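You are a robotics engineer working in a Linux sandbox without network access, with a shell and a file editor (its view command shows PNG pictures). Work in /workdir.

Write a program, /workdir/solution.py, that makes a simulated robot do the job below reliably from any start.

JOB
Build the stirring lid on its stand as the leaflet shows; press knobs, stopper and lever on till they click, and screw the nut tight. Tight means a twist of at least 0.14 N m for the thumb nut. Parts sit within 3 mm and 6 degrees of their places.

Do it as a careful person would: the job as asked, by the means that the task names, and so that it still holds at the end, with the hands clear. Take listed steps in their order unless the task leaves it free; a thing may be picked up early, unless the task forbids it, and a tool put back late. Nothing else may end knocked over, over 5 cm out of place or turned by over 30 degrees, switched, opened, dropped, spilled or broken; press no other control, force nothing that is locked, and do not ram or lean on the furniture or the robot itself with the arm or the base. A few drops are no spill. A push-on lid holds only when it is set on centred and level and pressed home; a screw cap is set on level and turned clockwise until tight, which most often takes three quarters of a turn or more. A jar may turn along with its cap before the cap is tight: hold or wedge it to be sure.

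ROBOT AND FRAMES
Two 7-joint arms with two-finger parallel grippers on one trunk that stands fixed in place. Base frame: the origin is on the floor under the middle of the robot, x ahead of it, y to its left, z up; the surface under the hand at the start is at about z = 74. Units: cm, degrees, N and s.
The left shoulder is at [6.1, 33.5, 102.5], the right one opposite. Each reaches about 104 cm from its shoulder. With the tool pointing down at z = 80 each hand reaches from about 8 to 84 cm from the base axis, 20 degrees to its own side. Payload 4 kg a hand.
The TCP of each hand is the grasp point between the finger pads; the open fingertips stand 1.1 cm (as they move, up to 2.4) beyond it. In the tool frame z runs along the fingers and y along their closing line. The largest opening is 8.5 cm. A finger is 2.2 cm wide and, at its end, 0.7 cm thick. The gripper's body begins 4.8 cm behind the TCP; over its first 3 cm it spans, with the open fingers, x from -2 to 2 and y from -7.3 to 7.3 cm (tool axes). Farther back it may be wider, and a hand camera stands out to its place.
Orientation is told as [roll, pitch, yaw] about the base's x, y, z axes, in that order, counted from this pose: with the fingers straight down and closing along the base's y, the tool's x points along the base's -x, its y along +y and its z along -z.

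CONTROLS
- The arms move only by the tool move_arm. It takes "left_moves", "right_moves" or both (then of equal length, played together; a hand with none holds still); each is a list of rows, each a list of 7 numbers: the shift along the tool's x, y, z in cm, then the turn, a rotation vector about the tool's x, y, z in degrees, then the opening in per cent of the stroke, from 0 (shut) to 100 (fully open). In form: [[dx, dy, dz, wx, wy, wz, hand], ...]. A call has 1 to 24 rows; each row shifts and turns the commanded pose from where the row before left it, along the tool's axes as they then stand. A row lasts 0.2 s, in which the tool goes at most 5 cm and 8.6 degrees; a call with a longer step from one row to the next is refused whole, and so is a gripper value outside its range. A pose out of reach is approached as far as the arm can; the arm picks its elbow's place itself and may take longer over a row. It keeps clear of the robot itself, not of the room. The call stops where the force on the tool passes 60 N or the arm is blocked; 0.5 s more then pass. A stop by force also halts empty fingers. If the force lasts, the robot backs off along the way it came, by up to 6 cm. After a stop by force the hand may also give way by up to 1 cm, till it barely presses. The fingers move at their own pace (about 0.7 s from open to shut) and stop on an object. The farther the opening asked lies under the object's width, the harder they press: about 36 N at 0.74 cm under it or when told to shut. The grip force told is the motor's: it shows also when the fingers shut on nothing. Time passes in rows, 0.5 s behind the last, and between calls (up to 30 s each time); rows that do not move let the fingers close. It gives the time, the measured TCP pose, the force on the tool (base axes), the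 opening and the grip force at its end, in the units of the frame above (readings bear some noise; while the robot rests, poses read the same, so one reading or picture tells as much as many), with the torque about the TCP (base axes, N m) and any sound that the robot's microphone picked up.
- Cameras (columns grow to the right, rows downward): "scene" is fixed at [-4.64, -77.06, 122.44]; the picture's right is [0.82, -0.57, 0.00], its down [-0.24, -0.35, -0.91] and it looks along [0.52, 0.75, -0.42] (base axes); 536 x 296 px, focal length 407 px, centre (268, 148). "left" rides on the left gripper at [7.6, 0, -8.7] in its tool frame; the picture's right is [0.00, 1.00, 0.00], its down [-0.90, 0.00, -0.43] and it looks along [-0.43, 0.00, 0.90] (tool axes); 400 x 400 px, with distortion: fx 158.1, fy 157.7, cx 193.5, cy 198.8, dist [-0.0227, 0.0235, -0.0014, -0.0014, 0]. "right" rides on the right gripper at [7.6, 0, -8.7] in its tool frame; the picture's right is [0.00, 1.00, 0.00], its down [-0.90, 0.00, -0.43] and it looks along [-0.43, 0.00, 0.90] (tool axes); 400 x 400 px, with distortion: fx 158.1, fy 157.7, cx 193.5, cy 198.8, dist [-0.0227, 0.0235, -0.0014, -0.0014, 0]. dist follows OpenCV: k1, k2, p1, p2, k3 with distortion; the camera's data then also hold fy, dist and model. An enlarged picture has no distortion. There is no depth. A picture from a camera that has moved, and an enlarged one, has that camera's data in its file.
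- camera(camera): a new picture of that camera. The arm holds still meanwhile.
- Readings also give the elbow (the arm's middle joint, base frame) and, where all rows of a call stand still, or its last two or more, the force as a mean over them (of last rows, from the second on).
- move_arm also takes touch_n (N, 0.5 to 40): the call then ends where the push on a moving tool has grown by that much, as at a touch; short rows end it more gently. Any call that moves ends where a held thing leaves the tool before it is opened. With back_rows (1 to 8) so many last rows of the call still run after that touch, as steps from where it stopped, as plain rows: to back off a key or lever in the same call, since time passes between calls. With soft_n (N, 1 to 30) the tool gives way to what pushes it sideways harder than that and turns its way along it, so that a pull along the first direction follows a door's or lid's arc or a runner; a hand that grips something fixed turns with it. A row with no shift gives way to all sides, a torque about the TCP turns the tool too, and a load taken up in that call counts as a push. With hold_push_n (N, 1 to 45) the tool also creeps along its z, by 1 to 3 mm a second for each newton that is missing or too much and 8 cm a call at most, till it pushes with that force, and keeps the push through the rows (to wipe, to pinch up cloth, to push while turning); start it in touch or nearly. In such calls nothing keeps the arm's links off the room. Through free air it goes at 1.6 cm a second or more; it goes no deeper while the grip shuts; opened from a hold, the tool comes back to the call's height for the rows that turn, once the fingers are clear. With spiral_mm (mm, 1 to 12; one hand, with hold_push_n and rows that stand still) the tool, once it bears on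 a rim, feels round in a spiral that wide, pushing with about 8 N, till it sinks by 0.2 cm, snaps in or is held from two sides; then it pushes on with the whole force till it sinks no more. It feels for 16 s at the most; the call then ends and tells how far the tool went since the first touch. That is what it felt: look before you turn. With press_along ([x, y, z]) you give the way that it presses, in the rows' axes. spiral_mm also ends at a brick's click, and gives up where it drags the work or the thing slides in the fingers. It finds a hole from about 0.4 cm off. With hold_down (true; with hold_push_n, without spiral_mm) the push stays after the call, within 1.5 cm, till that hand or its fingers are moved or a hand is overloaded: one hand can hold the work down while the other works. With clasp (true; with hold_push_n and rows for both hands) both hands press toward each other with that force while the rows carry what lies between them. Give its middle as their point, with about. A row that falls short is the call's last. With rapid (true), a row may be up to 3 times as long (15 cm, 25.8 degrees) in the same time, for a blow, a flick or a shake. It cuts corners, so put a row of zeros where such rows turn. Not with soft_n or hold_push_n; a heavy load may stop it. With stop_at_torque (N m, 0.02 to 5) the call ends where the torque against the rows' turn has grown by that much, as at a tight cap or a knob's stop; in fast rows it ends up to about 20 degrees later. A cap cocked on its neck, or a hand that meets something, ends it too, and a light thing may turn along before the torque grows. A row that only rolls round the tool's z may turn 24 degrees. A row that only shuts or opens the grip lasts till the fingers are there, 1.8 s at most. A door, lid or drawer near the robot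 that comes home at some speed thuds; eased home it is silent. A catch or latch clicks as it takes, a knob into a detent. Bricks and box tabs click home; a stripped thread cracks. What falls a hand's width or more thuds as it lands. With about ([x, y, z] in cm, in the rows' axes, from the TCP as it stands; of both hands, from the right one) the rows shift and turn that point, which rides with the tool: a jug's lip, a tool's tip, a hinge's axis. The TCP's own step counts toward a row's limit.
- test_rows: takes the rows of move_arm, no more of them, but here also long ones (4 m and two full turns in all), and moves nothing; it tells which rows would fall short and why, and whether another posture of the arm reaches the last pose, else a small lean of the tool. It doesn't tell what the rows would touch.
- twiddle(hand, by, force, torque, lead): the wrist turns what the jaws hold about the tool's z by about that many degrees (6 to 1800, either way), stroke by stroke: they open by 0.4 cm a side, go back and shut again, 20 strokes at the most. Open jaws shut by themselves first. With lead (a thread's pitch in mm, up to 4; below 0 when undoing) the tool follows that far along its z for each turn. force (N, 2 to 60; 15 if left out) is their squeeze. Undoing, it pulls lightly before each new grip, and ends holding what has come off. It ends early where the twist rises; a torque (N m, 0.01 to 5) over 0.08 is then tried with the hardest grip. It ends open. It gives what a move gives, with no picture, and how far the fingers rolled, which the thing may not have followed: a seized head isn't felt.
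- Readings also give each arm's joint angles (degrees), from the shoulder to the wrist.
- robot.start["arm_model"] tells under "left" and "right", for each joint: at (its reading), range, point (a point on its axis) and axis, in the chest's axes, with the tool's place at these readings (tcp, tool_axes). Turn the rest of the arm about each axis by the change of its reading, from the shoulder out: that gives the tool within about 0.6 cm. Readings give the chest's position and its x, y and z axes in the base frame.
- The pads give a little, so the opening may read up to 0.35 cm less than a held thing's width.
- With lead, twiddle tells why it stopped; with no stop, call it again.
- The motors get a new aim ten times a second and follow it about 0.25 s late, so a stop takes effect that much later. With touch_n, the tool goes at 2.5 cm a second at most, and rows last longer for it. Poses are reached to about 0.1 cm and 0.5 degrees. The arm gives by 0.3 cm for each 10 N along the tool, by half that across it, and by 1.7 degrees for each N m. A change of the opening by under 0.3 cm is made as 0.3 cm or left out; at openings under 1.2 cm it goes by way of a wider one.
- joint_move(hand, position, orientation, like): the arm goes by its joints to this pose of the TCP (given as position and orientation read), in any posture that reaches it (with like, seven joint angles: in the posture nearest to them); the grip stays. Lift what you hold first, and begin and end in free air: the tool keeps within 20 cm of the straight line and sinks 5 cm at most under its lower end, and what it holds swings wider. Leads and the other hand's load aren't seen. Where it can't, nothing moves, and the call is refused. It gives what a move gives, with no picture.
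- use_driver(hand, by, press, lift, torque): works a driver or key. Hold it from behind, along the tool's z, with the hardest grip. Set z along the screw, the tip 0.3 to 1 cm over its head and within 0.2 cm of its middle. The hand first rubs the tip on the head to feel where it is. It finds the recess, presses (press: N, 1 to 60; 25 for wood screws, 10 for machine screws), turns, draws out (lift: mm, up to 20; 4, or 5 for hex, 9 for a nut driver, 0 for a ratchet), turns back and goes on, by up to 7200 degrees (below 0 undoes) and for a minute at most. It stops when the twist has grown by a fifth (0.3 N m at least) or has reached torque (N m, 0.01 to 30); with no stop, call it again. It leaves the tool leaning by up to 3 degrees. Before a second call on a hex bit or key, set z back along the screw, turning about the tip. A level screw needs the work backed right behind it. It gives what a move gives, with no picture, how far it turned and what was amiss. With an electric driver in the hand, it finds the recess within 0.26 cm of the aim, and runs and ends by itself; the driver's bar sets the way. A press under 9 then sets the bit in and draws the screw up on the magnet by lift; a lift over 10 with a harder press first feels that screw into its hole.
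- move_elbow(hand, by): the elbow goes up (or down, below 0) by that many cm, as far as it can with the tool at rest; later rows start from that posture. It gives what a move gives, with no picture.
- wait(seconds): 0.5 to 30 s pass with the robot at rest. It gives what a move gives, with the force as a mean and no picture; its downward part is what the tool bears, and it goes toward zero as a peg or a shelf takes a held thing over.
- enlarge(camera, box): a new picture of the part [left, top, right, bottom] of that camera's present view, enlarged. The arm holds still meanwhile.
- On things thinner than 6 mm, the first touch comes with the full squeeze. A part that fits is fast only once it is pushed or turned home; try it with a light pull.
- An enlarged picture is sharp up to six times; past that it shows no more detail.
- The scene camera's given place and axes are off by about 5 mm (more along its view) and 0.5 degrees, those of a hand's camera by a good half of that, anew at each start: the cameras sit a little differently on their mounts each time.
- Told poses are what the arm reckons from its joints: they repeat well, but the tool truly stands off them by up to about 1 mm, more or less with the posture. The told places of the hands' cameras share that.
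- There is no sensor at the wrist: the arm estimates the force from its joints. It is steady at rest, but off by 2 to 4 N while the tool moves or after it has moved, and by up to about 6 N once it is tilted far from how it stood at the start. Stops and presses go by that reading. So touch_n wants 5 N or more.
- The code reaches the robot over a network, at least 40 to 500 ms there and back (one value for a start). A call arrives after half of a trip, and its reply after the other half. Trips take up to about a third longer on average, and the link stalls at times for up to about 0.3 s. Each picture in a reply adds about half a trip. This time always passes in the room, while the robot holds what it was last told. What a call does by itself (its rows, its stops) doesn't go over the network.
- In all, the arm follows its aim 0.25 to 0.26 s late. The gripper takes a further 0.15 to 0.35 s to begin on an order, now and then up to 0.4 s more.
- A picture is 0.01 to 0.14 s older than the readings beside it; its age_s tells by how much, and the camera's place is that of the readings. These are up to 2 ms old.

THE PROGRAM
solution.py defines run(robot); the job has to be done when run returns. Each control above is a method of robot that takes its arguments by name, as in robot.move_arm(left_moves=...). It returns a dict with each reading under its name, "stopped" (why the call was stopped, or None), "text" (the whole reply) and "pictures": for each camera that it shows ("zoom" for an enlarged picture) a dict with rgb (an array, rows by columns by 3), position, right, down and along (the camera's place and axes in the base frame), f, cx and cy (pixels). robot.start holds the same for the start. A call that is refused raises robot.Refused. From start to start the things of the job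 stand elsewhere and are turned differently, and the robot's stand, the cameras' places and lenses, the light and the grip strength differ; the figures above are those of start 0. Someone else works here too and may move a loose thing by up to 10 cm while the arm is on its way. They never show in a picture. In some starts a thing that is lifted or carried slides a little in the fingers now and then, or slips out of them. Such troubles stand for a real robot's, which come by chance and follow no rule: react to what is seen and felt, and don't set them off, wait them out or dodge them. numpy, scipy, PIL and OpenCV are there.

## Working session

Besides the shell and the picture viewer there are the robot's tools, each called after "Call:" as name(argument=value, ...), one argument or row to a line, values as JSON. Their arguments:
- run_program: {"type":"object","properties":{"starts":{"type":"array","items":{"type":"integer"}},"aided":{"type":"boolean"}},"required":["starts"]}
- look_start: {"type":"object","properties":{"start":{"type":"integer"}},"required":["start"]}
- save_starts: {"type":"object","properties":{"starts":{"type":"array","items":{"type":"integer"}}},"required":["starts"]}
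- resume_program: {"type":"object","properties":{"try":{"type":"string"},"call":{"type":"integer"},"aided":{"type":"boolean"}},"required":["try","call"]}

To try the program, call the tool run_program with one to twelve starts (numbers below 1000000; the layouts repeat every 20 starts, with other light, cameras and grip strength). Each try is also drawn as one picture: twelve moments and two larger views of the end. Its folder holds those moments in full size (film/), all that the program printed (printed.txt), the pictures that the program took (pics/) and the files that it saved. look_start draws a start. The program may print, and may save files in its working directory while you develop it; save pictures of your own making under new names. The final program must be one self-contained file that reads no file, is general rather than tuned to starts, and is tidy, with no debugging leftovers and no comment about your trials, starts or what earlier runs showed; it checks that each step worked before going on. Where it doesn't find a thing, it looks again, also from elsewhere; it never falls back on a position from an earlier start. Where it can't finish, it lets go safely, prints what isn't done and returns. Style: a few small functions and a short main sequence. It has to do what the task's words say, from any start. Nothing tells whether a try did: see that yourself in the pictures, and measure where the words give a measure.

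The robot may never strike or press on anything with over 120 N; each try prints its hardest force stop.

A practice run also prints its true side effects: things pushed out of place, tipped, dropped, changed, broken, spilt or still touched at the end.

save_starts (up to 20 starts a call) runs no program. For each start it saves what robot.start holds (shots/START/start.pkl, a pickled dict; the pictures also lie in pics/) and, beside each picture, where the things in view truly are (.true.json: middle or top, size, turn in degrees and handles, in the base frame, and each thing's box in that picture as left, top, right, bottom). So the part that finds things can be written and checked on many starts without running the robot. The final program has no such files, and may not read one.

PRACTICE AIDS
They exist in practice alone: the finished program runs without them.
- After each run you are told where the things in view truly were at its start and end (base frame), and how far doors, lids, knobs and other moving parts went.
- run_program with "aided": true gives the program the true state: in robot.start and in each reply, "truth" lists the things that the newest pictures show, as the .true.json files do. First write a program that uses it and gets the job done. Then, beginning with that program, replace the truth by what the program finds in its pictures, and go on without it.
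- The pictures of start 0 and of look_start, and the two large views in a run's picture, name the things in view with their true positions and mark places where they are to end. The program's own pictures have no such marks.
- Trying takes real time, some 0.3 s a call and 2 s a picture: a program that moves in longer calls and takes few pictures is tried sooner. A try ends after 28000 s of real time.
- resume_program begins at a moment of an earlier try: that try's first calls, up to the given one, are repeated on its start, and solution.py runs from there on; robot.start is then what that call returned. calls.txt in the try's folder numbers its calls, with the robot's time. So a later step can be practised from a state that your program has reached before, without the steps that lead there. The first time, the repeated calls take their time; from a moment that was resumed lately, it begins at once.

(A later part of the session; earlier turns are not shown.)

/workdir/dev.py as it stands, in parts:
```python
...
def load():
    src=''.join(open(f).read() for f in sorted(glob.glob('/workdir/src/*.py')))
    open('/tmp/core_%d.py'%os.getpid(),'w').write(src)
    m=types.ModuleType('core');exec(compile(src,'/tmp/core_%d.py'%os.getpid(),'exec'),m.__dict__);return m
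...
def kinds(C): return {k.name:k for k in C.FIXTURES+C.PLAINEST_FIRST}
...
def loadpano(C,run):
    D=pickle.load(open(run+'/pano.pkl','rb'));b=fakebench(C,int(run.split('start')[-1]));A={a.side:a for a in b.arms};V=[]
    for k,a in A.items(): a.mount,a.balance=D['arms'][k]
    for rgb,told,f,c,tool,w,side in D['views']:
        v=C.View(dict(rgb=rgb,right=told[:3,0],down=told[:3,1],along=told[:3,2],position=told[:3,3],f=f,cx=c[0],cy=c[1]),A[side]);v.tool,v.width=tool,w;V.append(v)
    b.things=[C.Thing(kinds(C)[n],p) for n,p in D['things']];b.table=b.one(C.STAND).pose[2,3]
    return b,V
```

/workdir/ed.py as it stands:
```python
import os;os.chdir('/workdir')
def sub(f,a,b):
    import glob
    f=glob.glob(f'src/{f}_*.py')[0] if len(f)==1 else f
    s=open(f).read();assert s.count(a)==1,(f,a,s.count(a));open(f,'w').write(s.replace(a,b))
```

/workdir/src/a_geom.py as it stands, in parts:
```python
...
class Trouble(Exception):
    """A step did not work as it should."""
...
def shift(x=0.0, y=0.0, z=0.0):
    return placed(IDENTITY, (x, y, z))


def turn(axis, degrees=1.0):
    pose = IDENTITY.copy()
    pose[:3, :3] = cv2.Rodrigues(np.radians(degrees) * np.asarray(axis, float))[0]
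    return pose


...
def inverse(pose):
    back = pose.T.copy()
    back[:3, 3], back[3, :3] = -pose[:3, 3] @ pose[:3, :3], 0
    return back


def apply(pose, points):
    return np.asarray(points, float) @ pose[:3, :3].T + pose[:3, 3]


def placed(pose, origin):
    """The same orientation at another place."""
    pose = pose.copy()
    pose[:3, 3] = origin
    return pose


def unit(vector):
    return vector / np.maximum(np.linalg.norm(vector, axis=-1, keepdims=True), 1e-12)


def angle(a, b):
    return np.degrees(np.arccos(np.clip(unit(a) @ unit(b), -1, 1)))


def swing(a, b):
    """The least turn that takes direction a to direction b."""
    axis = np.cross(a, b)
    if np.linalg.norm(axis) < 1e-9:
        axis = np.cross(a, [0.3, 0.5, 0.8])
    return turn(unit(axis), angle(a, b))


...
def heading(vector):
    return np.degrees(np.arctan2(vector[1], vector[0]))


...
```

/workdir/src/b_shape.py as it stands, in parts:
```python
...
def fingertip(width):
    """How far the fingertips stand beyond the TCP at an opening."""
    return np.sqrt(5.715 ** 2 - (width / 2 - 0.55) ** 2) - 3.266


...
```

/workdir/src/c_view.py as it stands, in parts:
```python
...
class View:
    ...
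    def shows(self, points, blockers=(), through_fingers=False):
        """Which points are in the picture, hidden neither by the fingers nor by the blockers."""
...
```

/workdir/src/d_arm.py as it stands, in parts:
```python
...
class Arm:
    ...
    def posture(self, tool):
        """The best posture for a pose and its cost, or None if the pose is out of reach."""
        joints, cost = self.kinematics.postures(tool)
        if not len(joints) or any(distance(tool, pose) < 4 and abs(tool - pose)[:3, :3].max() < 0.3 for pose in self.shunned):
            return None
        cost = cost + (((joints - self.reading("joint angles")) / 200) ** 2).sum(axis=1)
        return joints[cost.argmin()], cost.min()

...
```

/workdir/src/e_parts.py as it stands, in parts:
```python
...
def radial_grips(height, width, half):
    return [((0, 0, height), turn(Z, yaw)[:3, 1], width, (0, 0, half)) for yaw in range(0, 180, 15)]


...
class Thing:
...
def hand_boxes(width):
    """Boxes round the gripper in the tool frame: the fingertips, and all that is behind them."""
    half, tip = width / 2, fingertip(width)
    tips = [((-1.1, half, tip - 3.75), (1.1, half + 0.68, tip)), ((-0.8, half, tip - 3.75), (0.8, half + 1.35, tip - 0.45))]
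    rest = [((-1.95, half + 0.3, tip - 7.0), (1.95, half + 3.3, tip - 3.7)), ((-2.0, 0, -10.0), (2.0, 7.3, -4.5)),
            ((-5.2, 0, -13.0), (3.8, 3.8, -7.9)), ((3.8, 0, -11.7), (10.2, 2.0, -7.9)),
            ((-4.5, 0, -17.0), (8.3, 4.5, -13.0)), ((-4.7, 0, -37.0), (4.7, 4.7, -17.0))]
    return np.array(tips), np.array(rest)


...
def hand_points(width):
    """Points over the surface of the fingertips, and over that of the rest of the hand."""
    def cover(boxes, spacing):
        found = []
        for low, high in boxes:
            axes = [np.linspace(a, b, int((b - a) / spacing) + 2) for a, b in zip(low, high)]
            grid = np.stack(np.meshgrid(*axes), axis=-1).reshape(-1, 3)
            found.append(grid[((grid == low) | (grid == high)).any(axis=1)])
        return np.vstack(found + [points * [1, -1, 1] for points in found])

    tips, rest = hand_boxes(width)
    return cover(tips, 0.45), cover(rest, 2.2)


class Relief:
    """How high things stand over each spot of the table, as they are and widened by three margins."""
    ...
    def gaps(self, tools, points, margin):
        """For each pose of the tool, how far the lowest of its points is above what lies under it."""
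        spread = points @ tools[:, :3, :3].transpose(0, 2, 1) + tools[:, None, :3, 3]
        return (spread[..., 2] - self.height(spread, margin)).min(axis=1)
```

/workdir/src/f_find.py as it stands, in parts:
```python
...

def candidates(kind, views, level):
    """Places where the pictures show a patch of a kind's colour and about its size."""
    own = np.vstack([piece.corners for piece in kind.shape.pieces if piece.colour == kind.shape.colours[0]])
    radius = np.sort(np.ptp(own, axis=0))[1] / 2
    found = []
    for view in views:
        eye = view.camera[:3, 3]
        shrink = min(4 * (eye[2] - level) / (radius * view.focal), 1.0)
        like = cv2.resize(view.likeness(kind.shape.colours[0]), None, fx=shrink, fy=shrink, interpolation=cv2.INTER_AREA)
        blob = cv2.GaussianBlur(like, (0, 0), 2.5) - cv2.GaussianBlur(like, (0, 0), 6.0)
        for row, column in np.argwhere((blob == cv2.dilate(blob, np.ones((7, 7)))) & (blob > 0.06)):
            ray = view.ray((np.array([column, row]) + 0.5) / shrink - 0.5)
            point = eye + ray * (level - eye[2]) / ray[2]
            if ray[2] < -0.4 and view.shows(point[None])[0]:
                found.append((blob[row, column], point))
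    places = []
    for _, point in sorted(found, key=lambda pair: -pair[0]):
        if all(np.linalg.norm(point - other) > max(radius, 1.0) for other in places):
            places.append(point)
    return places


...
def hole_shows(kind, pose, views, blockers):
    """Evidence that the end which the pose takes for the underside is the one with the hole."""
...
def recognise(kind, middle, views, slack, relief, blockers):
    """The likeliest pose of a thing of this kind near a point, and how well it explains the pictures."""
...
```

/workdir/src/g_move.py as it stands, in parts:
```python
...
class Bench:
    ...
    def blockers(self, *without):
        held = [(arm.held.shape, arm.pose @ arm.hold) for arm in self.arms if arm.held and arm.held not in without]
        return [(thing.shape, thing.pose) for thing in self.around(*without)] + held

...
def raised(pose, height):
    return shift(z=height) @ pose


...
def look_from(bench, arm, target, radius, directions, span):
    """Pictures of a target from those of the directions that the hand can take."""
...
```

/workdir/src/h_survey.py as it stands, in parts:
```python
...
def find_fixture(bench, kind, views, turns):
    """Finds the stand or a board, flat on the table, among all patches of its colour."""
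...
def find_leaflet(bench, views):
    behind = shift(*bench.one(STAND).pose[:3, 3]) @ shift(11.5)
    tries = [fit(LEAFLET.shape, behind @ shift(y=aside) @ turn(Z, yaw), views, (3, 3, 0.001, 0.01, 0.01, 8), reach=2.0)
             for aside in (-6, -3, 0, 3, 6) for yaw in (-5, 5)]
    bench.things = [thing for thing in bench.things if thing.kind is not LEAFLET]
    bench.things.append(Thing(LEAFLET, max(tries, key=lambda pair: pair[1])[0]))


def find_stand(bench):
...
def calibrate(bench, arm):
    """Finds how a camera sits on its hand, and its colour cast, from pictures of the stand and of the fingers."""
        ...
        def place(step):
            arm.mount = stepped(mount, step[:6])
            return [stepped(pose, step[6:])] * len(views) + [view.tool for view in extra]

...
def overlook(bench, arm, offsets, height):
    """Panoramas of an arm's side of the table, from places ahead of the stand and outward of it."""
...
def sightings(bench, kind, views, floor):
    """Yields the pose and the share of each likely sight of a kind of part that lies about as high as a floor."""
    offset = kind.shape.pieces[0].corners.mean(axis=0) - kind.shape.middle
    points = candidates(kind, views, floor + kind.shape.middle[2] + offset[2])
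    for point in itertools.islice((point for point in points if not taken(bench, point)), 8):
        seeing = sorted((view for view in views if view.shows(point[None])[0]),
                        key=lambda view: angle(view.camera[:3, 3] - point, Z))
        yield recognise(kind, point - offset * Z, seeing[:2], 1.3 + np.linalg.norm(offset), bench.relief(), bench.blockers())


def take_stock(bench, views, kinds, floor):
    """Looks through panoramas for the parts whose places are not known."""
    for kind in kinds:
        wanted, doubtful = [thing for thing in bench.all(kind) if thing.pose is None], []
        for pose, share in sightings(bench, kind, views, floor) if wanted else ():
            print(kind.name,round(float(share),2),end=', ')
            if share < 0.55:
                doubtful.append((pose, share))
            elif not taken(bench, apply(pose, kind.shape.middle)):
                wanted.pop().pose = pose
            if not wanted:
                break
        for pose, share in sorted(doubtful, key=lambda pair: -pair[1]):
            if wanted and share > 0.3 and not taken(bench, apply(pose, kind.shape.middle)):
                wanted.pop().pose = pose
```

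```bash
cd /workdir && python3 - <<'E'
from ed import sub
sub('f','def candidates(kind, views, level):','def candidates(kind, views, level, blockers=()):')
sub('f','''            if ray[2] < -0.4 and view.shows(point[None])[0]:''','''            if ray[2] < -0.4 and view.shows(point + CROSS, blockers).sum() > 3:''')
sub('f','''def candidates(''','''CROSS = 0.5 * np.array([0 * X, X, -X, Y, -Y])


def candidates(''')
sub('h','''    points = candidates(kind, views, floor + kind.shape.middle[2] + offset[2])
''','''    points = candidates(kind, views, floor + kind.shape.middle[2] + offset[2],
                        bench.blockers(*bench.all(SMALL_BOARD), *bench.all(LARGE_BOARD)))
    if kind is PADDLE and bench.all(LARGE_BOARD):
        points.insert(0, apply(bench.one(LARGE_BOARD).pose, (7.7, -4.97, 5.0)))
''')
sub('h','''            print(kind.name,round(float(share),2),end=', ')
''','')
sub('h','''yield recognise(kind, point - offset * Z, seeing[:2], 1.3 + np.linalg.norm(offset), bench.relief(), bench.blockers())''',
'''if seeing:
            yield recognise(kind, point - offset * Z, seeing[:2], 1.3 + np.linalg.norm(offset[:2]),
                            bench.relief(), bench.blockers())''')
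sub('e','''    """Boxes round the gripper in the tool frame: the fingertips, and all that is behind them."""''','''    """Boxes round the gripper in the tool frame: the fingertips, the knuckles, and all that is behind them."""''')
sub('e','''    rest = [((-1.95, half + 0.3, tip - 7.0), (1.95, half + 3.3, tip - 3.7)), ((-2.0, 0, -10.0), (2.0, 7.3, -4.5)),
            ((-5.2, 0, -13.0), (3.8, 3.8, -7.9)), ((3.8, 0, -11.7), (10.2, 2.0, -7.9)),
            ((-4.5, 0, -17.0), (8.3, 4.5, -13.0)), ((-4.7, 0, -37.0), (4.7, 4.7, -17.0))]
    return np.array(tips), np.array(rest)
''','''    knuckles = [((-1.95, half + 0.3, tip - 7.0), (1.95, half + 3.3, tip - 3.7))]
    rest = [((-2.0, 0, -10.0), (2.0, 7.3, -4.5)), ((-5.2, 0, -13.0), (3.8, 3.8, -7.9)), ((3.8, 0, -11.7), (10.2, 2.0, -7.9)),
            ((-4.5, 0, -17.0), (8.3, 4.5, -13.0)), ((-4.7, 0, -37.0), (4.7, 4.7, -17.0))]
    return np.array(tips), np.array(knuckles), np.array(rest)
''')
sub('e','''    """Points over the surface of the fingertips, and over that of the rest of the hand."""''','''    """Points over the surfaces of the fingertips, of the knuckles and of the rest of the hand."""''')
sub('e','''    tips, rest = hand_boxes(width)
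    return cover(tips, 0.45), cover(rest, 2.2)
''','''    return [cover(boxes, spacing) for boxes, spacing in zip(hand_boxes(width), (0.45, 0.9, 2.2))]
''')
E
cat >> src/h_survey.py <<'E'


def survey(bench):
    """Finds the stand, sets the cameras right by it, and finds the boards, the leaflet and the parts."""
    find_stand(bench)
    views = []
    for arm, board, height in zip(bench.arms, (LARGE_BOARD, SMALL_BOARD), (40, 30)):
        calibrate(bench, arm)
        bench.table = bench.one(STAND).pose[2, 3]
        side = overlook(bench, arm, ((-10, 16), (-10, 32)), height)
        find_fixture(bench, board, side, [turn(Z, yaw) for yaw in range(-30, 31, 5)])
        views += side
    find_leaflet(bench, views)
    bench.things += [Thing(seat.kind) for seat in SEATS]
    bench.unseen = 0.0
    take_stock(bench, views, PLAINEST_FIRST, bench.table + 1.0)


def search(bench, thing):
    """Looks for a part that is not where it was: near there, then all over both sides of the table."""
    last, (x, y), thing.pose = thing.middle if thing.pose is not None else None, bench.one(STAND).pose[:2, 3], None
    places = [(-10, -16), (-10, -32), (-10, 16), (-10, 32), (-16, -8), (-4, -44), (-16, -44), (-16, 8), (-4, 44), (-2, -8)]
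    if last is not None:
        places = [(min(last[0] - x - 4, -4), last[1] - y)] + places
    for ahead, aside in places:
        for arm in sorted(bench.arms, key=lambda arm: -arm.outward * (y + aside)):
            views = overlook(bench, arm, [(ahead, (aside + side) * arm.outward) for side in (-6, 6)], 32)
            if len(views) == 2:
                take_stock(bench, views, [thing.kind], bench.table + 1.0)
                break
        if thing.pose is not None:
            return
    raise Trouble(f"the {thing.kind.name} is not to be seen")


def examine(bench, arm, thing):
    """Looks closely at a loose part from several sides; tells whether it is still there."""
    kind, middle = thing.kind, thing.middle
    radius, span = kind.shape.radius + 2.0, 17 + kind.shape.radius
    views = look_from(bench, arm, middle, radius, [(-0.1, 0.6, 1), (-0.55, 0, 1), (-0.1, -0.6, 1)], span)
    if len(views) < 2:
        views += look_from(bench, arm, middle, radius, [(0, 0, 1), (0.4, 0, 1)], span)
    if len(views) < 2:
        return False
    pose, share = recognise(kind, middle, views, 1.5, bench.relief(thing), bench.blockers(thing))
    if share < 0.35:
        return False
    thing.pose = pose
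    if kind.hole and not hole_is_down(bench, arm, thing, views):
        thing.pose = pose @ kind.flip
    return True


def hole_is_down(bench, arm, thing, views):
    """Looks at the ends of a part until it is plain whether the hole is in the end taken for its underside."""
    axis = unit(thing.pose[:3, 2] * [1, 1, 0])
    for side, veer in itertools.product((0, 25, -25), (0, 180)):
        evidence = hole_shows(thing.kind, thing.pose, views, bench.blockers(thing))
        if abs(evidence) > 0.06:
            break
        views = views + look_from(bench, arm, thing.middle, 2.0, [apply(turn(Z, side + veer), axis) + 0.9 * Z], 18)
    return evidence > 0
E
cat > src/i_plan.py <<'E'


# --------------------------------------------------------------------------------------- planning

Reach = collections.namedtuple("Reach", "cost part opening")
Plan = collections.namedtuple("Plan", "cost arm grasp width start end")


@functools.cache
def grasps(kind):
    """All ways to lay the pads on a kind of part: poses of the tool in its frame, widths, and how poor each hold is."""
    grid = np.array(list(itertools.product((-0.8, -0.4, 0, 0.4, 0.8), repeat=3)))
    found = []
    for (middle, axis, width, half), side, pitch in itertools.product(kind.grips, (0, 180), range(0, 360, 15)):
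        facing = shift(*middle) @ swing(Y, axis) @ turn(Z, side) @ turn(Y, pitch)
        patch = (grid * half) @ facing[:3, :3]
        for beyond, aside in itertools.product((0.2, 0.32, 0.45, 0.65, 0.9, 1.5), (0, -0.35, 0.35, -0.7, 0.7)):
            covered = np.mean((abs(patch[:, 0] - aside) < 1.1) & (patch[:, 2] < beyond))
            cost = 2 * (1 - covered) + 0.5 * abs(aside) + 0.6 * max(0.65 - beyond, 0) + 0.8 * (width != kind.grips[0][2])
            found.append((facing @ shift(aside, 0, beyond - fingertip(width)), width, cost))
    return [np.array(column) for column in zip(*found)]


def fits_in_hand(kind, grasp, width):
    """Whether the hand, closed on a part or a little open, meets it nowhere else."""
    points = apply(inverse(grasp), np.vstack([kind.shape.corners, kind.shape.points]))
    points[:, 1] = abs(points[:, 1])
    boxes = np.vstack([*hand_boxes(width + 0.25), *hand_boxes(width + 1.2)])
    return not ((points[:, None] > boxes[:, 0] - 0.07) & (points[:, None] < boxes[:, 1] + 0.07)).all(axis=2).any()


def tilt_costs(parts, tools, limit, scale):
    """For each grasp on each pose of a part: the cost of the hand's lean, if it closes about level."""
    ups = parts[:, 2, :3].T
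    tilt, slope = np.degrees(np.arccos(np.clip(-tools[:, :3, 2] @ ups, -1, 1))), abs(tools[:, :3, 1] @ ups)
    return np.where((tilt < limit) & (slope < 0.26), (tilt / scale) ** 2 + 8 * slope, np.inf).astype(np.float32)


def clear_reaches(relief, parts, costs, grasp, width):
    """Those poses of a part in which the hand has room to close on it, the cheapest first."""
    usable = np.isfinite(costs)
    parts, costs = parts[usable], costs[usable]
    usable = relief.gaps(parts @ grasp, hand_points(width)[0], Relief.TIGHT) > 0.1
    found = []
    for opening, penalty in ((min(width + 1.2, STROKE), 0.0), (max(width + 0.6, 1.4), 0.5)):
        tips, knuckles, rest = hand_points(round(opening, 1))
        clear = usable.copy()
        for points, margin, least in ((tips, Relief.TIGHT, 0.1), (knuckles, Relief.EASY, 0.3), (rest, Relief.LOOSE, 0.8)):
            clear[clear] = relief.gaps(parts[clear] @ grasp, points, margin) > least
        cramped = sum(relief.gaps(parts[clear] @ grasp, tips, margin) < 0.1 for margin in (Relief.EASY, Relief.LOOSE))
        found += [Reach(cost, part, opening) for cost, part in zip(costs[clear] + penalty + np.array([0, 0.15, 1.2])[cramped], parts[clear])]
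    return sorted(found, key=lambda reach: reach.cost)


def handiest(arm, reaches, grasp, lift, known):
    """The reach that suits an arm best, with the cost of its posture added."""
    best = Reach(np.inf, None, None)
    for reach in reaches:
        if reach.cost >= best.cost:
            break
        tool = reach.part @ grasp
        key = (arm.side, *np.rint(tool[:3, :3] * 20).flat, *np.rint(tool[:3, 3] / 2))
        if key not in known:
            postures = [arm.posture(tool), arm.posture(raised(tool, lift))]
            known[key] = 0.4 * max(posture[1] for posture in postures) if all(postures) else np.inf
        best = min(best, reach._replace(cost=reach.cost + known[key]), key=lambda reach: reach.cost)
    return best


def plan_move(bench, thing, goals, lean, lift, arms):
    """The best way to take a part and bring it to one of some poses, with the hand leaning no more than so far there."""
    kind, relief = thing.kind, bench.relief(thing)
    tools, widths, costs = grasps(kind)
    pose = thing.pose
    if kind.round and abs(pose[2, 2]) < 0.999:
        pose = pose @ turn(Z, heading(pose[2, :2]))
    starts, ends = pose @ kind.symmetries, np.concatenate([goal @ kind.symmetries for goal in goals])
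    taking, leaving = tilt_costs(starts, tools, 68, 45), tilt_costs(ends, tools, lean, 35)
    bounds = costs + taking.min(axis=1) + leaving.min(axis=1)
    best, known, patience = Plan(np.inf, *[None] * 5), {}, 80
    for n in np.argsort(bounds):
        if bounds[n] >= best.cost or patience == 0:
            break
        takes = clear_reaches(relief, starts, taking[n], tools[n], widths[n])
        leaves = takes and fits_in_hand(kind, tools[n], widths[n]) and clear_reaches(relief, ends, leaving[n], tools[n], widths[n])
        for arm in arms if leaves else ():
            start, end = handiest(arm, takes, tools[n], 4.0, known), handiest(arm, leaves, tools[n], lift, known)
            if costs[n] + start.cost + end.cost < best.cost:
                best = Plan(costs[n] + start.cost + end.cost, arm, tools[n], widths[n], start, end)
        patience -= bool(leaves and best.arm)
    return best if best.arm else None


def free_spots(bench, thing):
    """Places on the bare table in front of the stand with the most room round them."""
    spots = bench.one(STAND).pose[:3, 3] + [(ahead, aside, 0) for ahead in (-13.5, -17) for aside in (0, 4, -4, 8)]
    round_about = np.array([(x, y, 0) for x in np.arange(-5, 5.1) for y in np.arange(-5, 5.1)])
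    filled = bench.relief(thing).height(spots[:, None] + round_about, Relief.LOOSE) > bench.table + 0.3
    room = np.where(filled, np.linalg.norm(round_about, axis=1), 5.0).min(axis=1).clip(None, 5.0)
    return spots[np.argsort(-room, kind="stable")[:3]]


def plan_regrasp(bench, thing):
    """A way to set a part down on the bare table as nearly upright as can be, for a better hold on it."""
    kind = thing.kind
    for tilt, spot in itertools.product(kind.stands, free_spots(bench, thing)):
        goals = [turn(Z, yaw) @ tilt for yaw in range(0, 360, 360 if kind.round and tilt[2, 2] > 0.99 else 20)]
        goals = [placed(goal, spot - apply(goal, kind.shape.middle) * [1, 1, 0] - apply(goal, kind.shape.corners)[:, 2].min() * Z)
                 for goal in goals]
        plan = plan_move(bench, thing, goals, 68, 3.0, bench.arms)
        if plan:
            return plan
    raise Trouble(f"the {kind.name} lies where it cannot be taken")
E
python3 - <<'E'
from ed import sub
sub('a','import functools\n','import collections\nimport functools\n')
sub('e','''        self.rests, self.leans = [np.eye(4), *rests], list(leans)
''','''        self.rests, self.leans = [np.eye(4), *rests], list(leans)
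        self.stands = self.rests[topples:][:3 if topples else 2]
''')
sub('e','grips=(), hole=0.0):\n        self.name','grips=(), hole=0.0, topples=False):\n        self.name')
sub('e','leans=SIDES[2:],','leans=SIDES[2:], topples=True,')
sub('e','''

class Thing:''','''
Seat = collections.namedtuple("Seat", "kind base pose lead click", defaults=[False])
SEATS = [
    Seat(PADDLE, STAND, shift(z=0.8), 1.9),
    Seat(LID, STAND, shift(z=7.3), 7.0),
    *[Seat(KNOB, LID, shift(*at, 1.3), 1.0, click=True) for at in KNOB_PINS],
    Seat(STOPPER, LID, shift(0, 3.6, 1.35), 0.75, click=True),
    Seat(SHUTTER, LID, shift(-4.1, 0, 1.9), 0.4),
    Seat(SHORT_SPRING, LID, shift(9.2, 0, 1.8), 1.0),
    Seat(LEVER, LID, shift(4.6, 0, 1.3), 1.2, click=True),
    Seat(SEAL, LID, shift(z=2.1), 4.9),
    Seat(LONG_SPRING, LID, shift(z=2.9), 4.1),
    Seat(LINK, LID, shift(0.25, 0, 3.5), 0.9),
    Seat(WASHER, LID, shift(z=4.7), 2.3),
    Seat(BAR, LID, shift(z=5.1), 1.9),
    Seat(NUT, LID, shift(z=6.1), 0.9)]


class Thing:''')
E
cat > t5.py <<'E'
import dev,numpy as np,sys,time,glob,pickle
C=dev.load();np.set_printoptions(precision=2,suppress=True,linewidth=170)
def desc(p):
    a,b=p.start.part@p.grasp,p.end.part@p.grasp
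    return '%s %.1f w%.1f pick(%.1f tilt %.0f yaw %.0f o%.1f) place(%.1f tilt %.0f yaw %.0f o%.1f)'%(p.arm.side[0],p.cost,p.width,p.start.cost,C.angle(a[:3,2],-C.Z),C.heading(-a[:3,0]),p.start.opening,p.end.cost,C.angle(b[:3,2],-C.Z),C.heading(-b[:3,0]),p.end.opening)
if __name__=='__main__':
  for run in sys.argv[1:]:
    s=int(run.split('start')[-1]);b,V=dev.loadpano(C,run);b.unseen=0
    b.things=[C.Thing(dev.kinds(C)[n],p) for n,p in pickle.load(open(run+'/stock.pkl','rb'))]
    b.one(C.PADDLE).pose=b.one(C.LARGE_BOARD).pose@C.shift(7.7,-4.97,1.2)@C.turn(C.Z,90)
    for seat in C.SEATS:
        t=[t for t in b.all(seat.kind) if not t.fitted][0];goal=b.one(seat.base).pose@seat.pose;t0=time.time()
        p=C.plan_move(b,t,[goal],50,seat.lead+2.5,b.arms)
        print(seat.kind.name,round(C.angle(t.pose[:3,2],C.Z)),p and desc(p),'%.1fs'%(time.time()-t0))
        if not p or C.angle((p.end.part@p.grasp)[:3,2],-C.Z)>20:
            t0=time.time();q=C.plan_regrasp(b,t);print('     re',desc(q),round(C.angle(q.end.part[:3,2],C.Z)),'%.1fs'%(time.time()-t0))
        t.pose=goal;t.fitted=True
E
python3 t5.py runs/013_start2 runs/013_start15
```

```text
paddle 0 l 0.0 w0.8 pick(0.0 tilt 0 yaw 31 o2.0) place(0.0 tilt 0 yaw 30 o2.0) 0.6s
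lid 0 l 0.3 w2.2 pick(0.1 tilt 0 yaw 61 o3.4) place(0.2 tilt 0 yaw 60 o3.4) 1.3s
knob 80 l 5.7 w1.5 pick(3.9 tilt 65 yaw 130 o2.7) place(0.4 tilt 15 yaw 75 o2.7) 0.3s
knob 90 None 0.1s
     re r 1.2 w1.9 pick(0.3 tilt 0 yaw -91 o3.1) place(0.1 tilt 0 yaw 30 o3.1) 90 1.8s
knob 0 l 2.3 w1.5 pick(0.8 tilt 30 yaw 88 o2.7) place(1.2 tilt 30 yaw 15 o2.7) 0.6s
     re l 2.1 w1.5 pick(0.8 tilt 30 yaw 88 o2.7) place(1.0 tilt 30 yaw 60 o2.7) 0 0.7s
knob 0 l 0.4 w1.5 pick(0.2 tilt 0 yaw -22 o2.7) place(0.2 tilt 0 yaw -0 o2.7) 0.3s
stopper 90 None 0.2s
     re l 1.3 w2.2 pick(0.2 tilt 0 yaw 27 o3.4) place(0.1 tilt 0 yaw -30 o3.4) 90 1.8s
shutter 0 l 0.5 w1.2 pick(0.2 tilt 0 yaw 90 o2.4) place(0.2 tilt 0 yaw 90 o2.4) 0.1s
short spring 0 l 0.5 w1.0 pick(0.2 tilt 0 yaw -11 o2.2) place(0.2 tilt 0 yaw -0 o2.2) 0.6s
lever 0 l 1.4 w1.6 pick(0.3 tilt 0 yaw 90 o2.8) place(0.8 tilt 0 yaw 90 o2.2) 0.5s
seal 0 l 0.9 w1.9 pick(0.0 tilt 0 yaw -10 o3.1) place(0.2 tilt 0 yaw 45 o3.1) 0.6s
long spring 0 l 0.4 w1.4 pick(0.2 tilt 0 yaw 28 o2.6) place(0.2 tilt 0 yaw 15 o2.6) 0.4s
link frame 0 l 0.9 w4.2 pick(0.1 tilt 0 yaw 91 o5.4) place(0.1 tilt 0 yaw 90 o5.4) 0.2s
washer 0 r 2.1 w2.1 pick(0.8 tilt 30 yaw 17 o3.3) place(1.0 tilt 30 yaw -0 o3.3) 1.6s
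     re r 4.5 w2.1 pick(3.2 tilt 60 yaw -178 o3.3) place(0.9 tilt 30 yaw -0 o3.3) 90 5.9s
drive bar 0 l 1.1 w1.8 pick(0.3 tilt 0 yaw 90 o3.0) place(0.2 tilt 0 yaw 90 o3.0) 0.3s
thumb nut 0 l 0.1 w2.4 pick(0.0 tilt 0 yaw -13 o3.6) place(0.0 tilt 0 yaw -0 o3.6) 0.2s
paddle 0 l 0.0 w0.8 pick(0.0 tilt 0 yaw 24 o2.0) place(0.0 tilt 0 yaw 15 o2.0) 0.1s
lid 0 l 0.6 w2.2 pick(0.6 tilt 0 yaw 160 o3.4) place(0.0 tilt 0 yaw 0 o3.4) 2.2s
knob 90 r 7.5 w1.5 pick(3.9 tilt 60 yaw 139 o2.1) place(2.1 tilt 30 yaw 135 o2.7) 0.1s
     re l 0.5 w1.5 pick(0.2 tilt 0 yaw -41 o2.7) place(0.1 tilt 0 yaw -20 o2.7) 90 1.2s
knob 90 None 0.1s
     re l 0.5 w1.5 pick(0.2 tilt 0 yaw 30 o2.7) place(0.1 tilt 0 yaw -40 o2.7) 90 0.8s
knob 90 None 0.1s
     re l 0.3 w1.5 pick(0.2 tilt 0 yaw 50 o2.7) place(0.1 tilt 0 yaw -40 o2.7) 90 1.0s
knob 90 None 0.2s
     re l 0.3 w1.5 pick(0.3 tilt 0 yaw 67 o2.7) place(0.1 tilt 0 yaw -40 o2.7) 90 1.0s
stopper 90 None 0.1s
     re r 1.9 w2.2 pick(0.3 tilt 0 yaw 84 o3.4) place(0.7 tilt 0 yaw -30 o3.4) 90 1.5s
shutter 0 r 0.5 w1.2 pick(0.1 tilt 0 yaw 90 o2.4) place(0.2 tilt 0 yaw 90 o2.4) 0.1s
short spring 5 l 1.3 w1.0 pick(0.2 tilt 5 yaw -27 o2.2) place(0.2 tilt 0 yaw 0 o2.2) 0.7s
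lever 0 r 1.4 w1.6 pick(0.3 tilt 0 yaw 90 o2.8) place(0.7 tilt 0 yaw 90 o2.2) 0.2s
seal 90 None 0.3s
     re l 0.6 w1.9 pick(0.2 tilt 0 yaw -14 o3.1) place(0.1 tilt 0 yaw -40 o3.1) 90 2.3s
long spring 0 r 0.5 w1.4 pick(0.3 tilt 0 yaw 30 o2.6) place(0.2 tilt 0 yaw 75 o2.6) 0.6s
link frame 0 l 1.4 w4.2 pick(0.1 tilt 0 yaw 99 o5.4) place(0.1 tilt 0 yaw 90 o5.4) 0.5s
washer 0 l 2.0 w2.1 pick(0.7 tilt 30 yaw 11 o3.3) place(1.0 tilt 30 yaw 0 o3.3) 1.1s
     re l 4.2 w2.1 pick(2.9 tilt 60 yaw -169 o3.3) place(0.9 tilt 30 yaw 80 o3.3) 90 7.5s
drive bar 0 r 1.1 w1.8 pick(0.3 tilt 0 yaw 90 o3.0) place(0.2 tilt 0 yaw 90 o3.0) 0.3s
thumb nut 0 r 0.3 w2.4 pick(0.3 tilt 0 yaw 149 o3.6) place(0.1 tilt 0 yaw 90 o3.6) 0.2s
```

```bash
cd /workdir && python3 - <<'E'
from ed import sub
sub('i','''        for beyond, aside in itertools.product((0.2, 0.32, 0.45, 0.65, 0.9, 1.5), (0, -0.35, 0.35, -0.7, 0.7)):
            covered = np.mean((abs(patch[:, 0] - aside) < 1.1) & (patch[:, 2] < beyond))
            cost = 2 * (1 - covered) + 0.5 * abs(aside) + 0.6 * max(0.65 - beyond, 0) + 0.8 * (width != kind.grips[0][2])
            found.append((facing @ shift(aside, 0, beyond - fingertip(width)), width, cost))
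''','''        for beyond, aside in itertools.product((0, 0.1, 0.22, 0.35, 0.5, 0.7, 1.0, 1.5), (0, -0.35, 0.35, -0.6, 0.6, -0.8, 0.8)):
            inside = np.minimum(1.1 - abs(patch[:, 0] - aside), beyond - patch[:, 2])
            cost = 2 * np.mean(inside < 0) + 1.5 * max(0.7 - inside.max(), 0) + 0.4 * abs(aside) + 0.8 * (width != kind.grips[0][2])
            if np.mean(inside > 0) > 0.35 and inside.max() > 0.28:
                found.append((facing @ shift(aside, 0, beyond - fingertip(width)), width, cost))
''')
sub('e','''        self.stands = self.rests[topples:][:3 if topples else 2]
''','''        self.stands = stands or self.rests
''')
sub('e','hole=0.0, topples=False):','hole=0.0, stands=()):')
sub('e','leans=SIDES[2:], topples=True,','leans=SIDES[2:], stands=[turn(Y, 20.3), *SIDES[:2]],')
sub('e','''                leans=[turn(Y, tilt) for tilt in (45, 135)[:2 - flips]],
''','''                leans=[turn(Y, tilt) for tilt in (45, 135)[:2 - flips]],
                stands=[turn(Y, tilt) for tilt in ((0, 15, 30, 90) if width > 1.3 * height else (0, 90))],
''')
E
cat > t1.py <<'E'
from t5 import *
run='runs/013_start15';b,V=dev.loadpano(C,run);b.unseen=0
b.things=[C.Thing(dev.kinds(C)[n],p) for n,p in pickle.load(open(run+'/stock.pkl','rb'))]
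t=b.one(C.WASHER);print(t.pose,b.one(C.SMALL_BOARD).pose[:3,3])
g=C.shift(0,0,.2)@C.turn(C.Y,180)@C.shift(0,0,.35-C.fingertip(2.1))
print(C.fits_in_hand(C.WASHER,g,2.1));R=b.relief(t)
print(R.gaps(t.pose@C.WASHER.symmetries@g,C.hand_points(2.1)[0],1))
E
python3 t1.py; python3 t5.py runs/013_start2 runs/013_start15 | grep -A1 -E "^(knob|stop|seal|wash)"
```

```text
[[  1.     0.07   0.    47.31]
 [ -0.07   1.     0.   -12.71]
 [ -0.    -0.     1.    76.09]
 [  0.     0.     0.     1.  ]] [ 43.93 -20.49  74.19]
True
[ 0.55 -2.5   0.55 -2.5  -0.15 -3.2  -0.15 -3.2  -0.15 -3.2  -0.15 -3.2  -0.15 -3.2  -0.15 -3.2  -0.15 -3.2  -0.15 -3.2  -0.15 -3.2  -0.15 -3.2   0.55 -2.5   0.55 -2.5
 -0.15 -3.2  -0.15 -3.2  -0.15 -3.2  -0.15 -3.2  -0.15 -3.2  -0.15 -3.2  -0.15 -3.2  -0.15 -3.2  -0.15 -3.2  -0.15 -3.2 ]
knob 80 l 5.9 w1.5 pick(3.9 tilt 65 yaw 130 o2.7) place(0.4 tilt 15 yaw 75 o2.7) 0.4s
knob 90 None 0.2s
     re r 1.2 w1.9 pick(0.3 tilt 0 yaw -91 o3.1) place(0.1 tilt 0 yaw 30 o3.1) 90 1.9s
knob 0 l 2.5 w1.5 pick(0.8 tilt 30 yaw 88 o2.7) place(1.1 tilt 30 yaw 30 o2.7) 0.8s
     re l 2.4 w1.5 pick(0.8 tilt 30 yaw 88 o2.7) place(1.0 tilt 30 yaw 60 o2.7) 0 1.0s
knob 0 l 0.4 w1.5 pick(0.2 tilt 0 yaw -22 o2.7) place(0.2 tilt 0 yaw -0 o2.7) 0.2s
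stopper 90 None 0.3s
     re l 1.2 w2.2 pick(0.2 tilt 0 yaw 27 o3.4) place(0.1 tilt 0 yaw -30 o3.4) 90 1.8s
--
seal 0 l 0.9 w1.9 pick(0.0 tilt 0 yaw -10 o3.1) place(0.2 tilt 0 yaw 45 o3.1) 0.8s
long spring 0 l 0.4 w1.4 pick(0.2 tilt 0 yaw 28 o2.6) place(0.2 tilt 0 yaw 15 o2.6) 0.6s
--
washer 0 l 1.6 w2.1 pick(0.4 tilt 15 yaw 32 o3.3) place(0.4 tilt 15 yaw -0 o3.3) 1.2s
drive bar 0 l 0.9 w1.8 pick(0.1 tilt 0 yaw 90 o3.0) place(0.2 tilt 0 yaw 90 o3.0) 0.4s
--
knob 90 r 6.3 w1.5 pick(3.9 tilt 60 yaw 139 o2.1) place(1.0 tilt 30 yaw 105 o2.7) 0.4s
     re r 6.4 w1.5 pick(3.9 tilt 60 yaw 139 o2.1) place(1.1 tilt 30 yaw -75 o2.7) 0 0.5s
knob 90 None 0.2s
     re l 0.7 w1.5 pick(0.2 tilt 0 yaw 30 o2.7) place(0.1 tilt 0 yaw -40 o2.7) 90 1.1s
knob 90 None 0.2s
     re l 0.6 w1.5 pick(0.2 tilt 0 yaw 50 o2.7) place(0.1 tilt 0 yaw -20 o2.7) 90 1.1s
knob 90 None 0.1s
     re l 0.6 w1.5 pick(0.1 tilt 0 yaw 67 o2.7) place(0.1 tilt 0 yaw -20 o2.7) 90 0.8s
stopper 90 None 0.1s
     re r 7.0 w1.3 pick(2.4 tilt 30 yaw 174 o1.9) place(3.1 tilt 60 yaw 135 o2.5) 0 0.2s
--
seal 90 None 0.3s
     re r 5.3 w1.9 pick(1.1 tilt 15 yaw -14 o3.1) place(3.1 tilt 60 yaw 140 o3.1) 165 3.8s
--
washer 0 l 2.1 w2.1 pick(0.7 tilt 30 yaw 11 o3.3) place(1.0 tilt 30 yaw 45 o3.3) 1.6s
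     re l 1.8 w2.1 pick(0.7 tilt 30 yaw 26 o3.3) place(0.3 tilt 15 yaw 40 o3.3) 15 8.7s
```

```bash
cd /workdir && python3 - <<'E'
from ed import sub
s=open('src/i_plan.py').read()
a=s.index('    found = []\n    for (middle, axis');b=s.index('def fits_in_hand')
s=s[:a]+'''    beyond, aside = np.array(list(itertools.product([*np.arange(-0.3, 0.75, 0.1), 1.0, 1.5], np.arange(-0.9, 1, 0.15)))).T
    tools, widths, costs = [], [], []
    for (middle, axis, width, half), side, pitch in itertools.product(kind.grips, (0, 180), range(0, 360, 15)):
        facing = shift(*middle) @ swing(Y, axis) @ turn(Z, side) @ turn(Y, pitch)
        patch = (grid * half) @ facing[:3, :3]
        inside = np.minimum(1.1 - abs(patch[:, :1] - aside), beyond - patch[:, 2:])
        covered, deepest = np.mean(inside > 0, axis=0), inside.max(axis=0)
        cost = 2 * (1 - covered) + 1.5 * np.clip(0.7 - deepest, 0, None) + 0.4 * abs(aside) + 0.05 * beyond
        good = (covered > 0.35) & (deepest > 0.28)
        moved = np.repeat(facing[None], good.sum(), axis=0)
        moved[:, :3, 3] = apply(facing, np.column_stack([aside, 0 * aside, beyond - fingertip(width)])[good])
        tools.append(moved)
        widths.append(np.full(len(moved), width))
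        costs.append(cost[good] + 0.8 * (width != kind.grips[0][2]))
    return np.concatenate(tools), np.concatenate(widths), np.concatenate(costs)


'''+s[b:]
open('src/i_plan.py','w').write(s)
sub('i','hand_points(width)[0], Relief.TIGHT) > 0.1\n    found = []\n','hand_points(width)[0], Relief.EXACT) > 0.1\n    found = []\n')
sub('i','''    for opening, penalty in ((min(width + 1.2, STROKE), 0.0), (max(width + 0.6, 1.4), 0.5)):''','''    for opening, penalty in ((width + 1.2, 0.0), (max(width + 0.6, 1.4), 0.5)) if usable.any() else ():''')
sub('e','for yaw in range(0, 180, 15)]','for yaw in range(0, 180, 30)]')
sub('i','''    ups = parts[:, 2, :3].T
    tilt, slope = np.degrees(np.arccos(np.clip(-tools[:, :3, 2] @ ups, -1, 1))), abs(tools[:, :3, 1] @ ups)
    return np.where((tilt < limit) & (slope < 0.26), (tilt / scale) ** 2 + 8 * slope, np.inf).astype(np.float32)
''','''    ups = parts[:, 2, :3].T
    tilt, slope = np.degrees(np.arccos(np.clip(-tools[:, :3, 2] @ ups, -1, 1))), abs(tools[:, :3, 1] @ ups)
    return np.where((tilt < limit) & (slope < 0.22), (tilt / scale) ** 2 + 8 * slope, np.inf)
''')
sub('i','''    taking, leaving = tilt_costs(starts, tools, 68, 45), tilt_costs(ends, tools, lean, 35)
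    bounds = costs + taking.min(axis=1) + leaving.min(axis=1)
''','''    _, first, facing = np.unique(tools[:, :3, :3].round(3).reshape(-1, 9), axis=0, return_index=True, return_inverse=True)
    taking, leaving = tilt_costs(starts, tools[first], 68, 45), tilt_costs(ends, tools[first], lean, 35)
    bounds = costs + (taking.min(axis=1) + leaving.min(axis=1))[facing]
''')
sub('i','''        takes = clear_reaches(relief, starts, taking[n], tools[n], widths[n])
        leaves = takes and fits_in_hand(kind, tools[n], widths[n]) and clear_reaches(relief, ends, leaving[n], tools[n], widths[n])
''','''        takes = clear_reaches(relief, starts, taking[facing[n]], tools[n], widths[n])
        leaves = takes and fits_in_hand(kind, tools[n], widths[n]) and clear_reaches(
            relief, ends, leaving[facing[n]], tools[n], widths[n])
''')
E
python3 t5.py runs/013_start2 runs/013_start15 | grep -A1 -E "^(knob|stop|seal|wash|lid)"
```

```text
lid 0 l 0.3 w2.2 pick(0.2 tilt 0 yaw 91 o3.4) place(0.1 tilt 0 yaw 90 o3.4) 1.0s
knob 80 r 4.7 w1.5 pick(1.0 tilt 35 yaw -50 o2.7) place(1.9 tilt 45 yaw -75 o2.7) 0.7s
     re r 5.0 w1.5 pick(1.0 tilt 35 yaw -50 o2.7) place(2.1 tilt 45 yaw -105 o2.7) 0 1.0s
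knob 90 None 0.2s
     re r 1.2 w1.9 pick(0.3 tilt 0 yaw -91 o3.1) place(0.1 tilt 0 yaw 30 o3.1) 90 1.7s
knob 0 l 2.1 w1.5 pick(0.8 tilt 30 yaw 88 o2.7) place(1.1 tilt 30 yaw 30 o2.7) 1.8s
     re l 2.1 w1.5 pick(0.8 tilt 30 yaw 88 o2.7) place(1.0 tilt 30 yaw 60 o2.7) 0 2.2s
knob 0 l 0.4 w1.5 pick(0.2 tilt 0 yaw -22 o2.7) place(0.2 tilt 0 yaw -0 o2.7) 0.8s
stopper 90 None 0.1s
     re l 1.2 w2.2 pick(0.2 tilt 0 yaw 27 o3.4) place(0.1 tilt 0 yaw -30 o3.4) 90 1.6s
--
seal 0 l 0.9 w1.9 pick(0.0 tilt 0 yaw -10 o3.1) place(0.2 tilt 0 yaw 45 o3.1) 1.1s
long spring 0 l 0.4 w1.4 pick(0.2 tilt 0 yaw 28 o2.6) place(0.2 tilt 0 yaw 15 o2.6) 0.8s
--
washer 0 l 1.4 w2.1 pick(0.3 tilt 15 yaw 17 o3.3) place(0.4 tilt 15 yaw -0 o3.3) 2.6s
drive bar 0 l 0.9 w1.8 pick(0.1 tilt 0 yaw 90 o3.0) place(0.2 tilt 0 yaw 90 o3.0) 0.3s
--
lid 0 l 0.6 w2.2 pick(0.5 tilt 0 yaw 160 o3.4) place(0.0 tilt 0 yaw 0 o3.4) 0.8s
knob 90 r 6.3 w1.5 pick(2.5 tilt 45 yaw 139 o2.7) place(2.0 tilt 45 yaw 120 o2.7) 0.6s
     re r 6.2 w1.5 pick(2.6 tilt 45 yaw -41 o2.7) place(1.8 tilt 45 yaw 120 o2.7) 0 1.0s
knob 90 None 0.2s
     re l 0.6 w1.5 pick(0.2 tilt 0 yaw 30 o2.7) place(0.1 tilt 0 yaw -40 o2.7) 90 1.0s
knob 90 None 0.4s
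     re l 0.5 w1.5 pick(0.2 tilt 0 yaw 50 o2.7) place(0.1 tilt 0 yaw -40 o2.7) 90 2.7s
knob 90 None 0.1s
     re l 0.5 w1.5 pick(0.1 tilt 0 yaw 67 o2.7) place(0.1 tilt 0 yaw -40 o2.7) 90 1.0s
stopper 90 None 0.1s
     re r 7.0 w1.3 pick(2.4 tilt 30 yaw 174 o1.9) place(3.1 tilt 60 yaw 135 o2.5) 0 0.1s
--
seal 90 r 8.0 w1.9 pick(4.1 tilt 60 yaw 166 o3.1) place(2.4 tilt 30 yaw 45 o3.1) 0.5s
     re r 5.0 w1.9 pick(1.1 tilt 15 yaw -14 o3.1) place(3.1 tilt 60 yaw 140 o3.1) 15 8.1s
--
washer 0 l 1.3 w2.1 pick(0.3 tilt 15 yaw 26 o3.3) place(0.4 tilt 15 yaw 0 o3.3) 2.0s
drive bar 0 r 0.9 w1.8 pick(0.1 tilt 0 yaw 90 o3.0) place(0.2 tilt 0 yaw 90 o3.0) 0.2s
```

```bash
cd /workdir && cat > t1.py <<'E'
from t5 import *
run='runs/013_start15';b,V=dev.loadpano(C,run);b.unseen=0
b.things=[C.Thing(dev.kinds(C)[n],p) for n,p in pickle.load(open(run+'/stock.pkl','rb'))]
for t in b.all(C.KNOB): print(t.middle,C.heading(t.pose[:3,2]))
lid=b.one(C.LID);lid.pose=b.one(C.STAND).pose@C.SEATS[1].pose;b.one(C.PADDLE).pose=b.one(C.STAND).pose@C.SEATS[0].pose
t=b.one(C.KNOB);spot=C.free_spots(b,t)[0];print(spot)
for yaw in range(0,360,30):
    t.pose=C.shift(*spot)@C.shift(z=.79)@C.turn(C.Z,yaw)@C.turn(C.Y,90)@C.shift(z=-1)
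    q=C.plan_regrasp(b,t);print(yaw,desc(q),round(C.angle(q.end.part[:3,2],C.Z)),end=' | ')
    print([ (lambda p:p and (p.arm.side[0],round(float(p.cost),1),round(C.angle((p.end.part@p.grasp)[:3,2],-C.Z))))(C.plan_move(b,t,[lid.pose@s.pose],62,3.5,b.arms)) for s in C.SEATS[2:6]])
E
python3 t1.py
```

```text
[ 34.94 -15.09  76.18] 139.44831012807646
[39.33 -5.35 74.98] 29.979734722615493
[ 39.96 -20.11  76.18] -130.17897539739712
[ 41.58 -14.8   76.18] 67.48669836586025
[34.39  4.08 74.19]
0 l 0.4 w1.5 pick(0.1 tilt 0 yaw 0 o2.7) place(0.1 tilt 0 yaw -40 o2.7) 90 | [None, None, None, None]
30 l 0.4 w1.5 pick(0.1 tilt 0 yaw 30 o2.7) place(0.1 tilt 0 yaw -40 o2.7) 90 | [None, None, None, None]
60 l 0.9 w1.5 pick(0.3 tilt 15 yaw 60 o2.7) place(0.3 tilt 15 yaw 40 o2.7) 90 | [None, None, None, None]
90 l 6.1 w1.5 pick(3.7 tilt 60 yaw 90 o2.7) place(0.9 tilt 30 yaw 75 o2.7) 0 | [('l', 6.1, 30), ('l', 6.4, 30), ('l', 6.2, 30), ('l', 6.1, 30)]
120 r 5.0 w1.5 pick(1.4 tilt 45 yaw -60 o2.7) place(1.8 tilt 45 yaw 120 o2.7) 0 | [('r', 4.9, 45), None, ('r', 5.2, 45), ('r', 4.9, 45)]
150 r 4.6 w1.5 pick(2.0 tilt 60 yaw 150 o2.7) place(1.1 tilt 30 yaw -75 o2.7) 0 | [('r', 4.5, 30), ('r', 6.3, 30), ('r', 4.9, 30), ('r', 4.5, 30)]
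180 r 5.1 w1.5 pick(1.5 tilt 45 yaw -0 o2.7) place(1.8 tilt 45 yaw 120 o2.7) 0 | [('l', 5.4, 30), ('l', 5.3, 45), ('r', 5.2, 45), ('r', 5.2, 45)]
210 l 5.4 w1.5 pick(3.0 tilt 60 yaw -150 o2.7) place(0.9 tilt 30 yaw 75 o2.7) 0 | [('l', 5.5, 30), ('l', 4.9, 45), ('l', 5.5, 30), ('l', 5.5, 30)]
240 l 5.6 w1.5 pick(1.2 tilt 45 yaw 60 o2.7) place(2.6 tilt 45 yaw -120 o2.7) 0 | [('l', 5.6, 45), ('l', 4.8, 45), ('l', 5.6, 45), ('l', 5.6, 45)]
270 l 1.0 w1.9 pick(0.1 tilt 0 yaw -0 o3.1) place(0.1 tilt 0 yaw -30 o3.1) 90 | [None, None, None, None]
300 r 0.8 w1.5 pick(0.2 tilt 15 yaw 120 o2.7) place(0.3 tilt 15 yaw 120 o2.7) 90 | [None, None, None, None]
330 l 0.4 w1.5 pick(0.1 tilt 0 yaw -30 o2.7) place(0.1 tilt 0 yaw -40 o2.7) 90 | [None, None, None, None]
```

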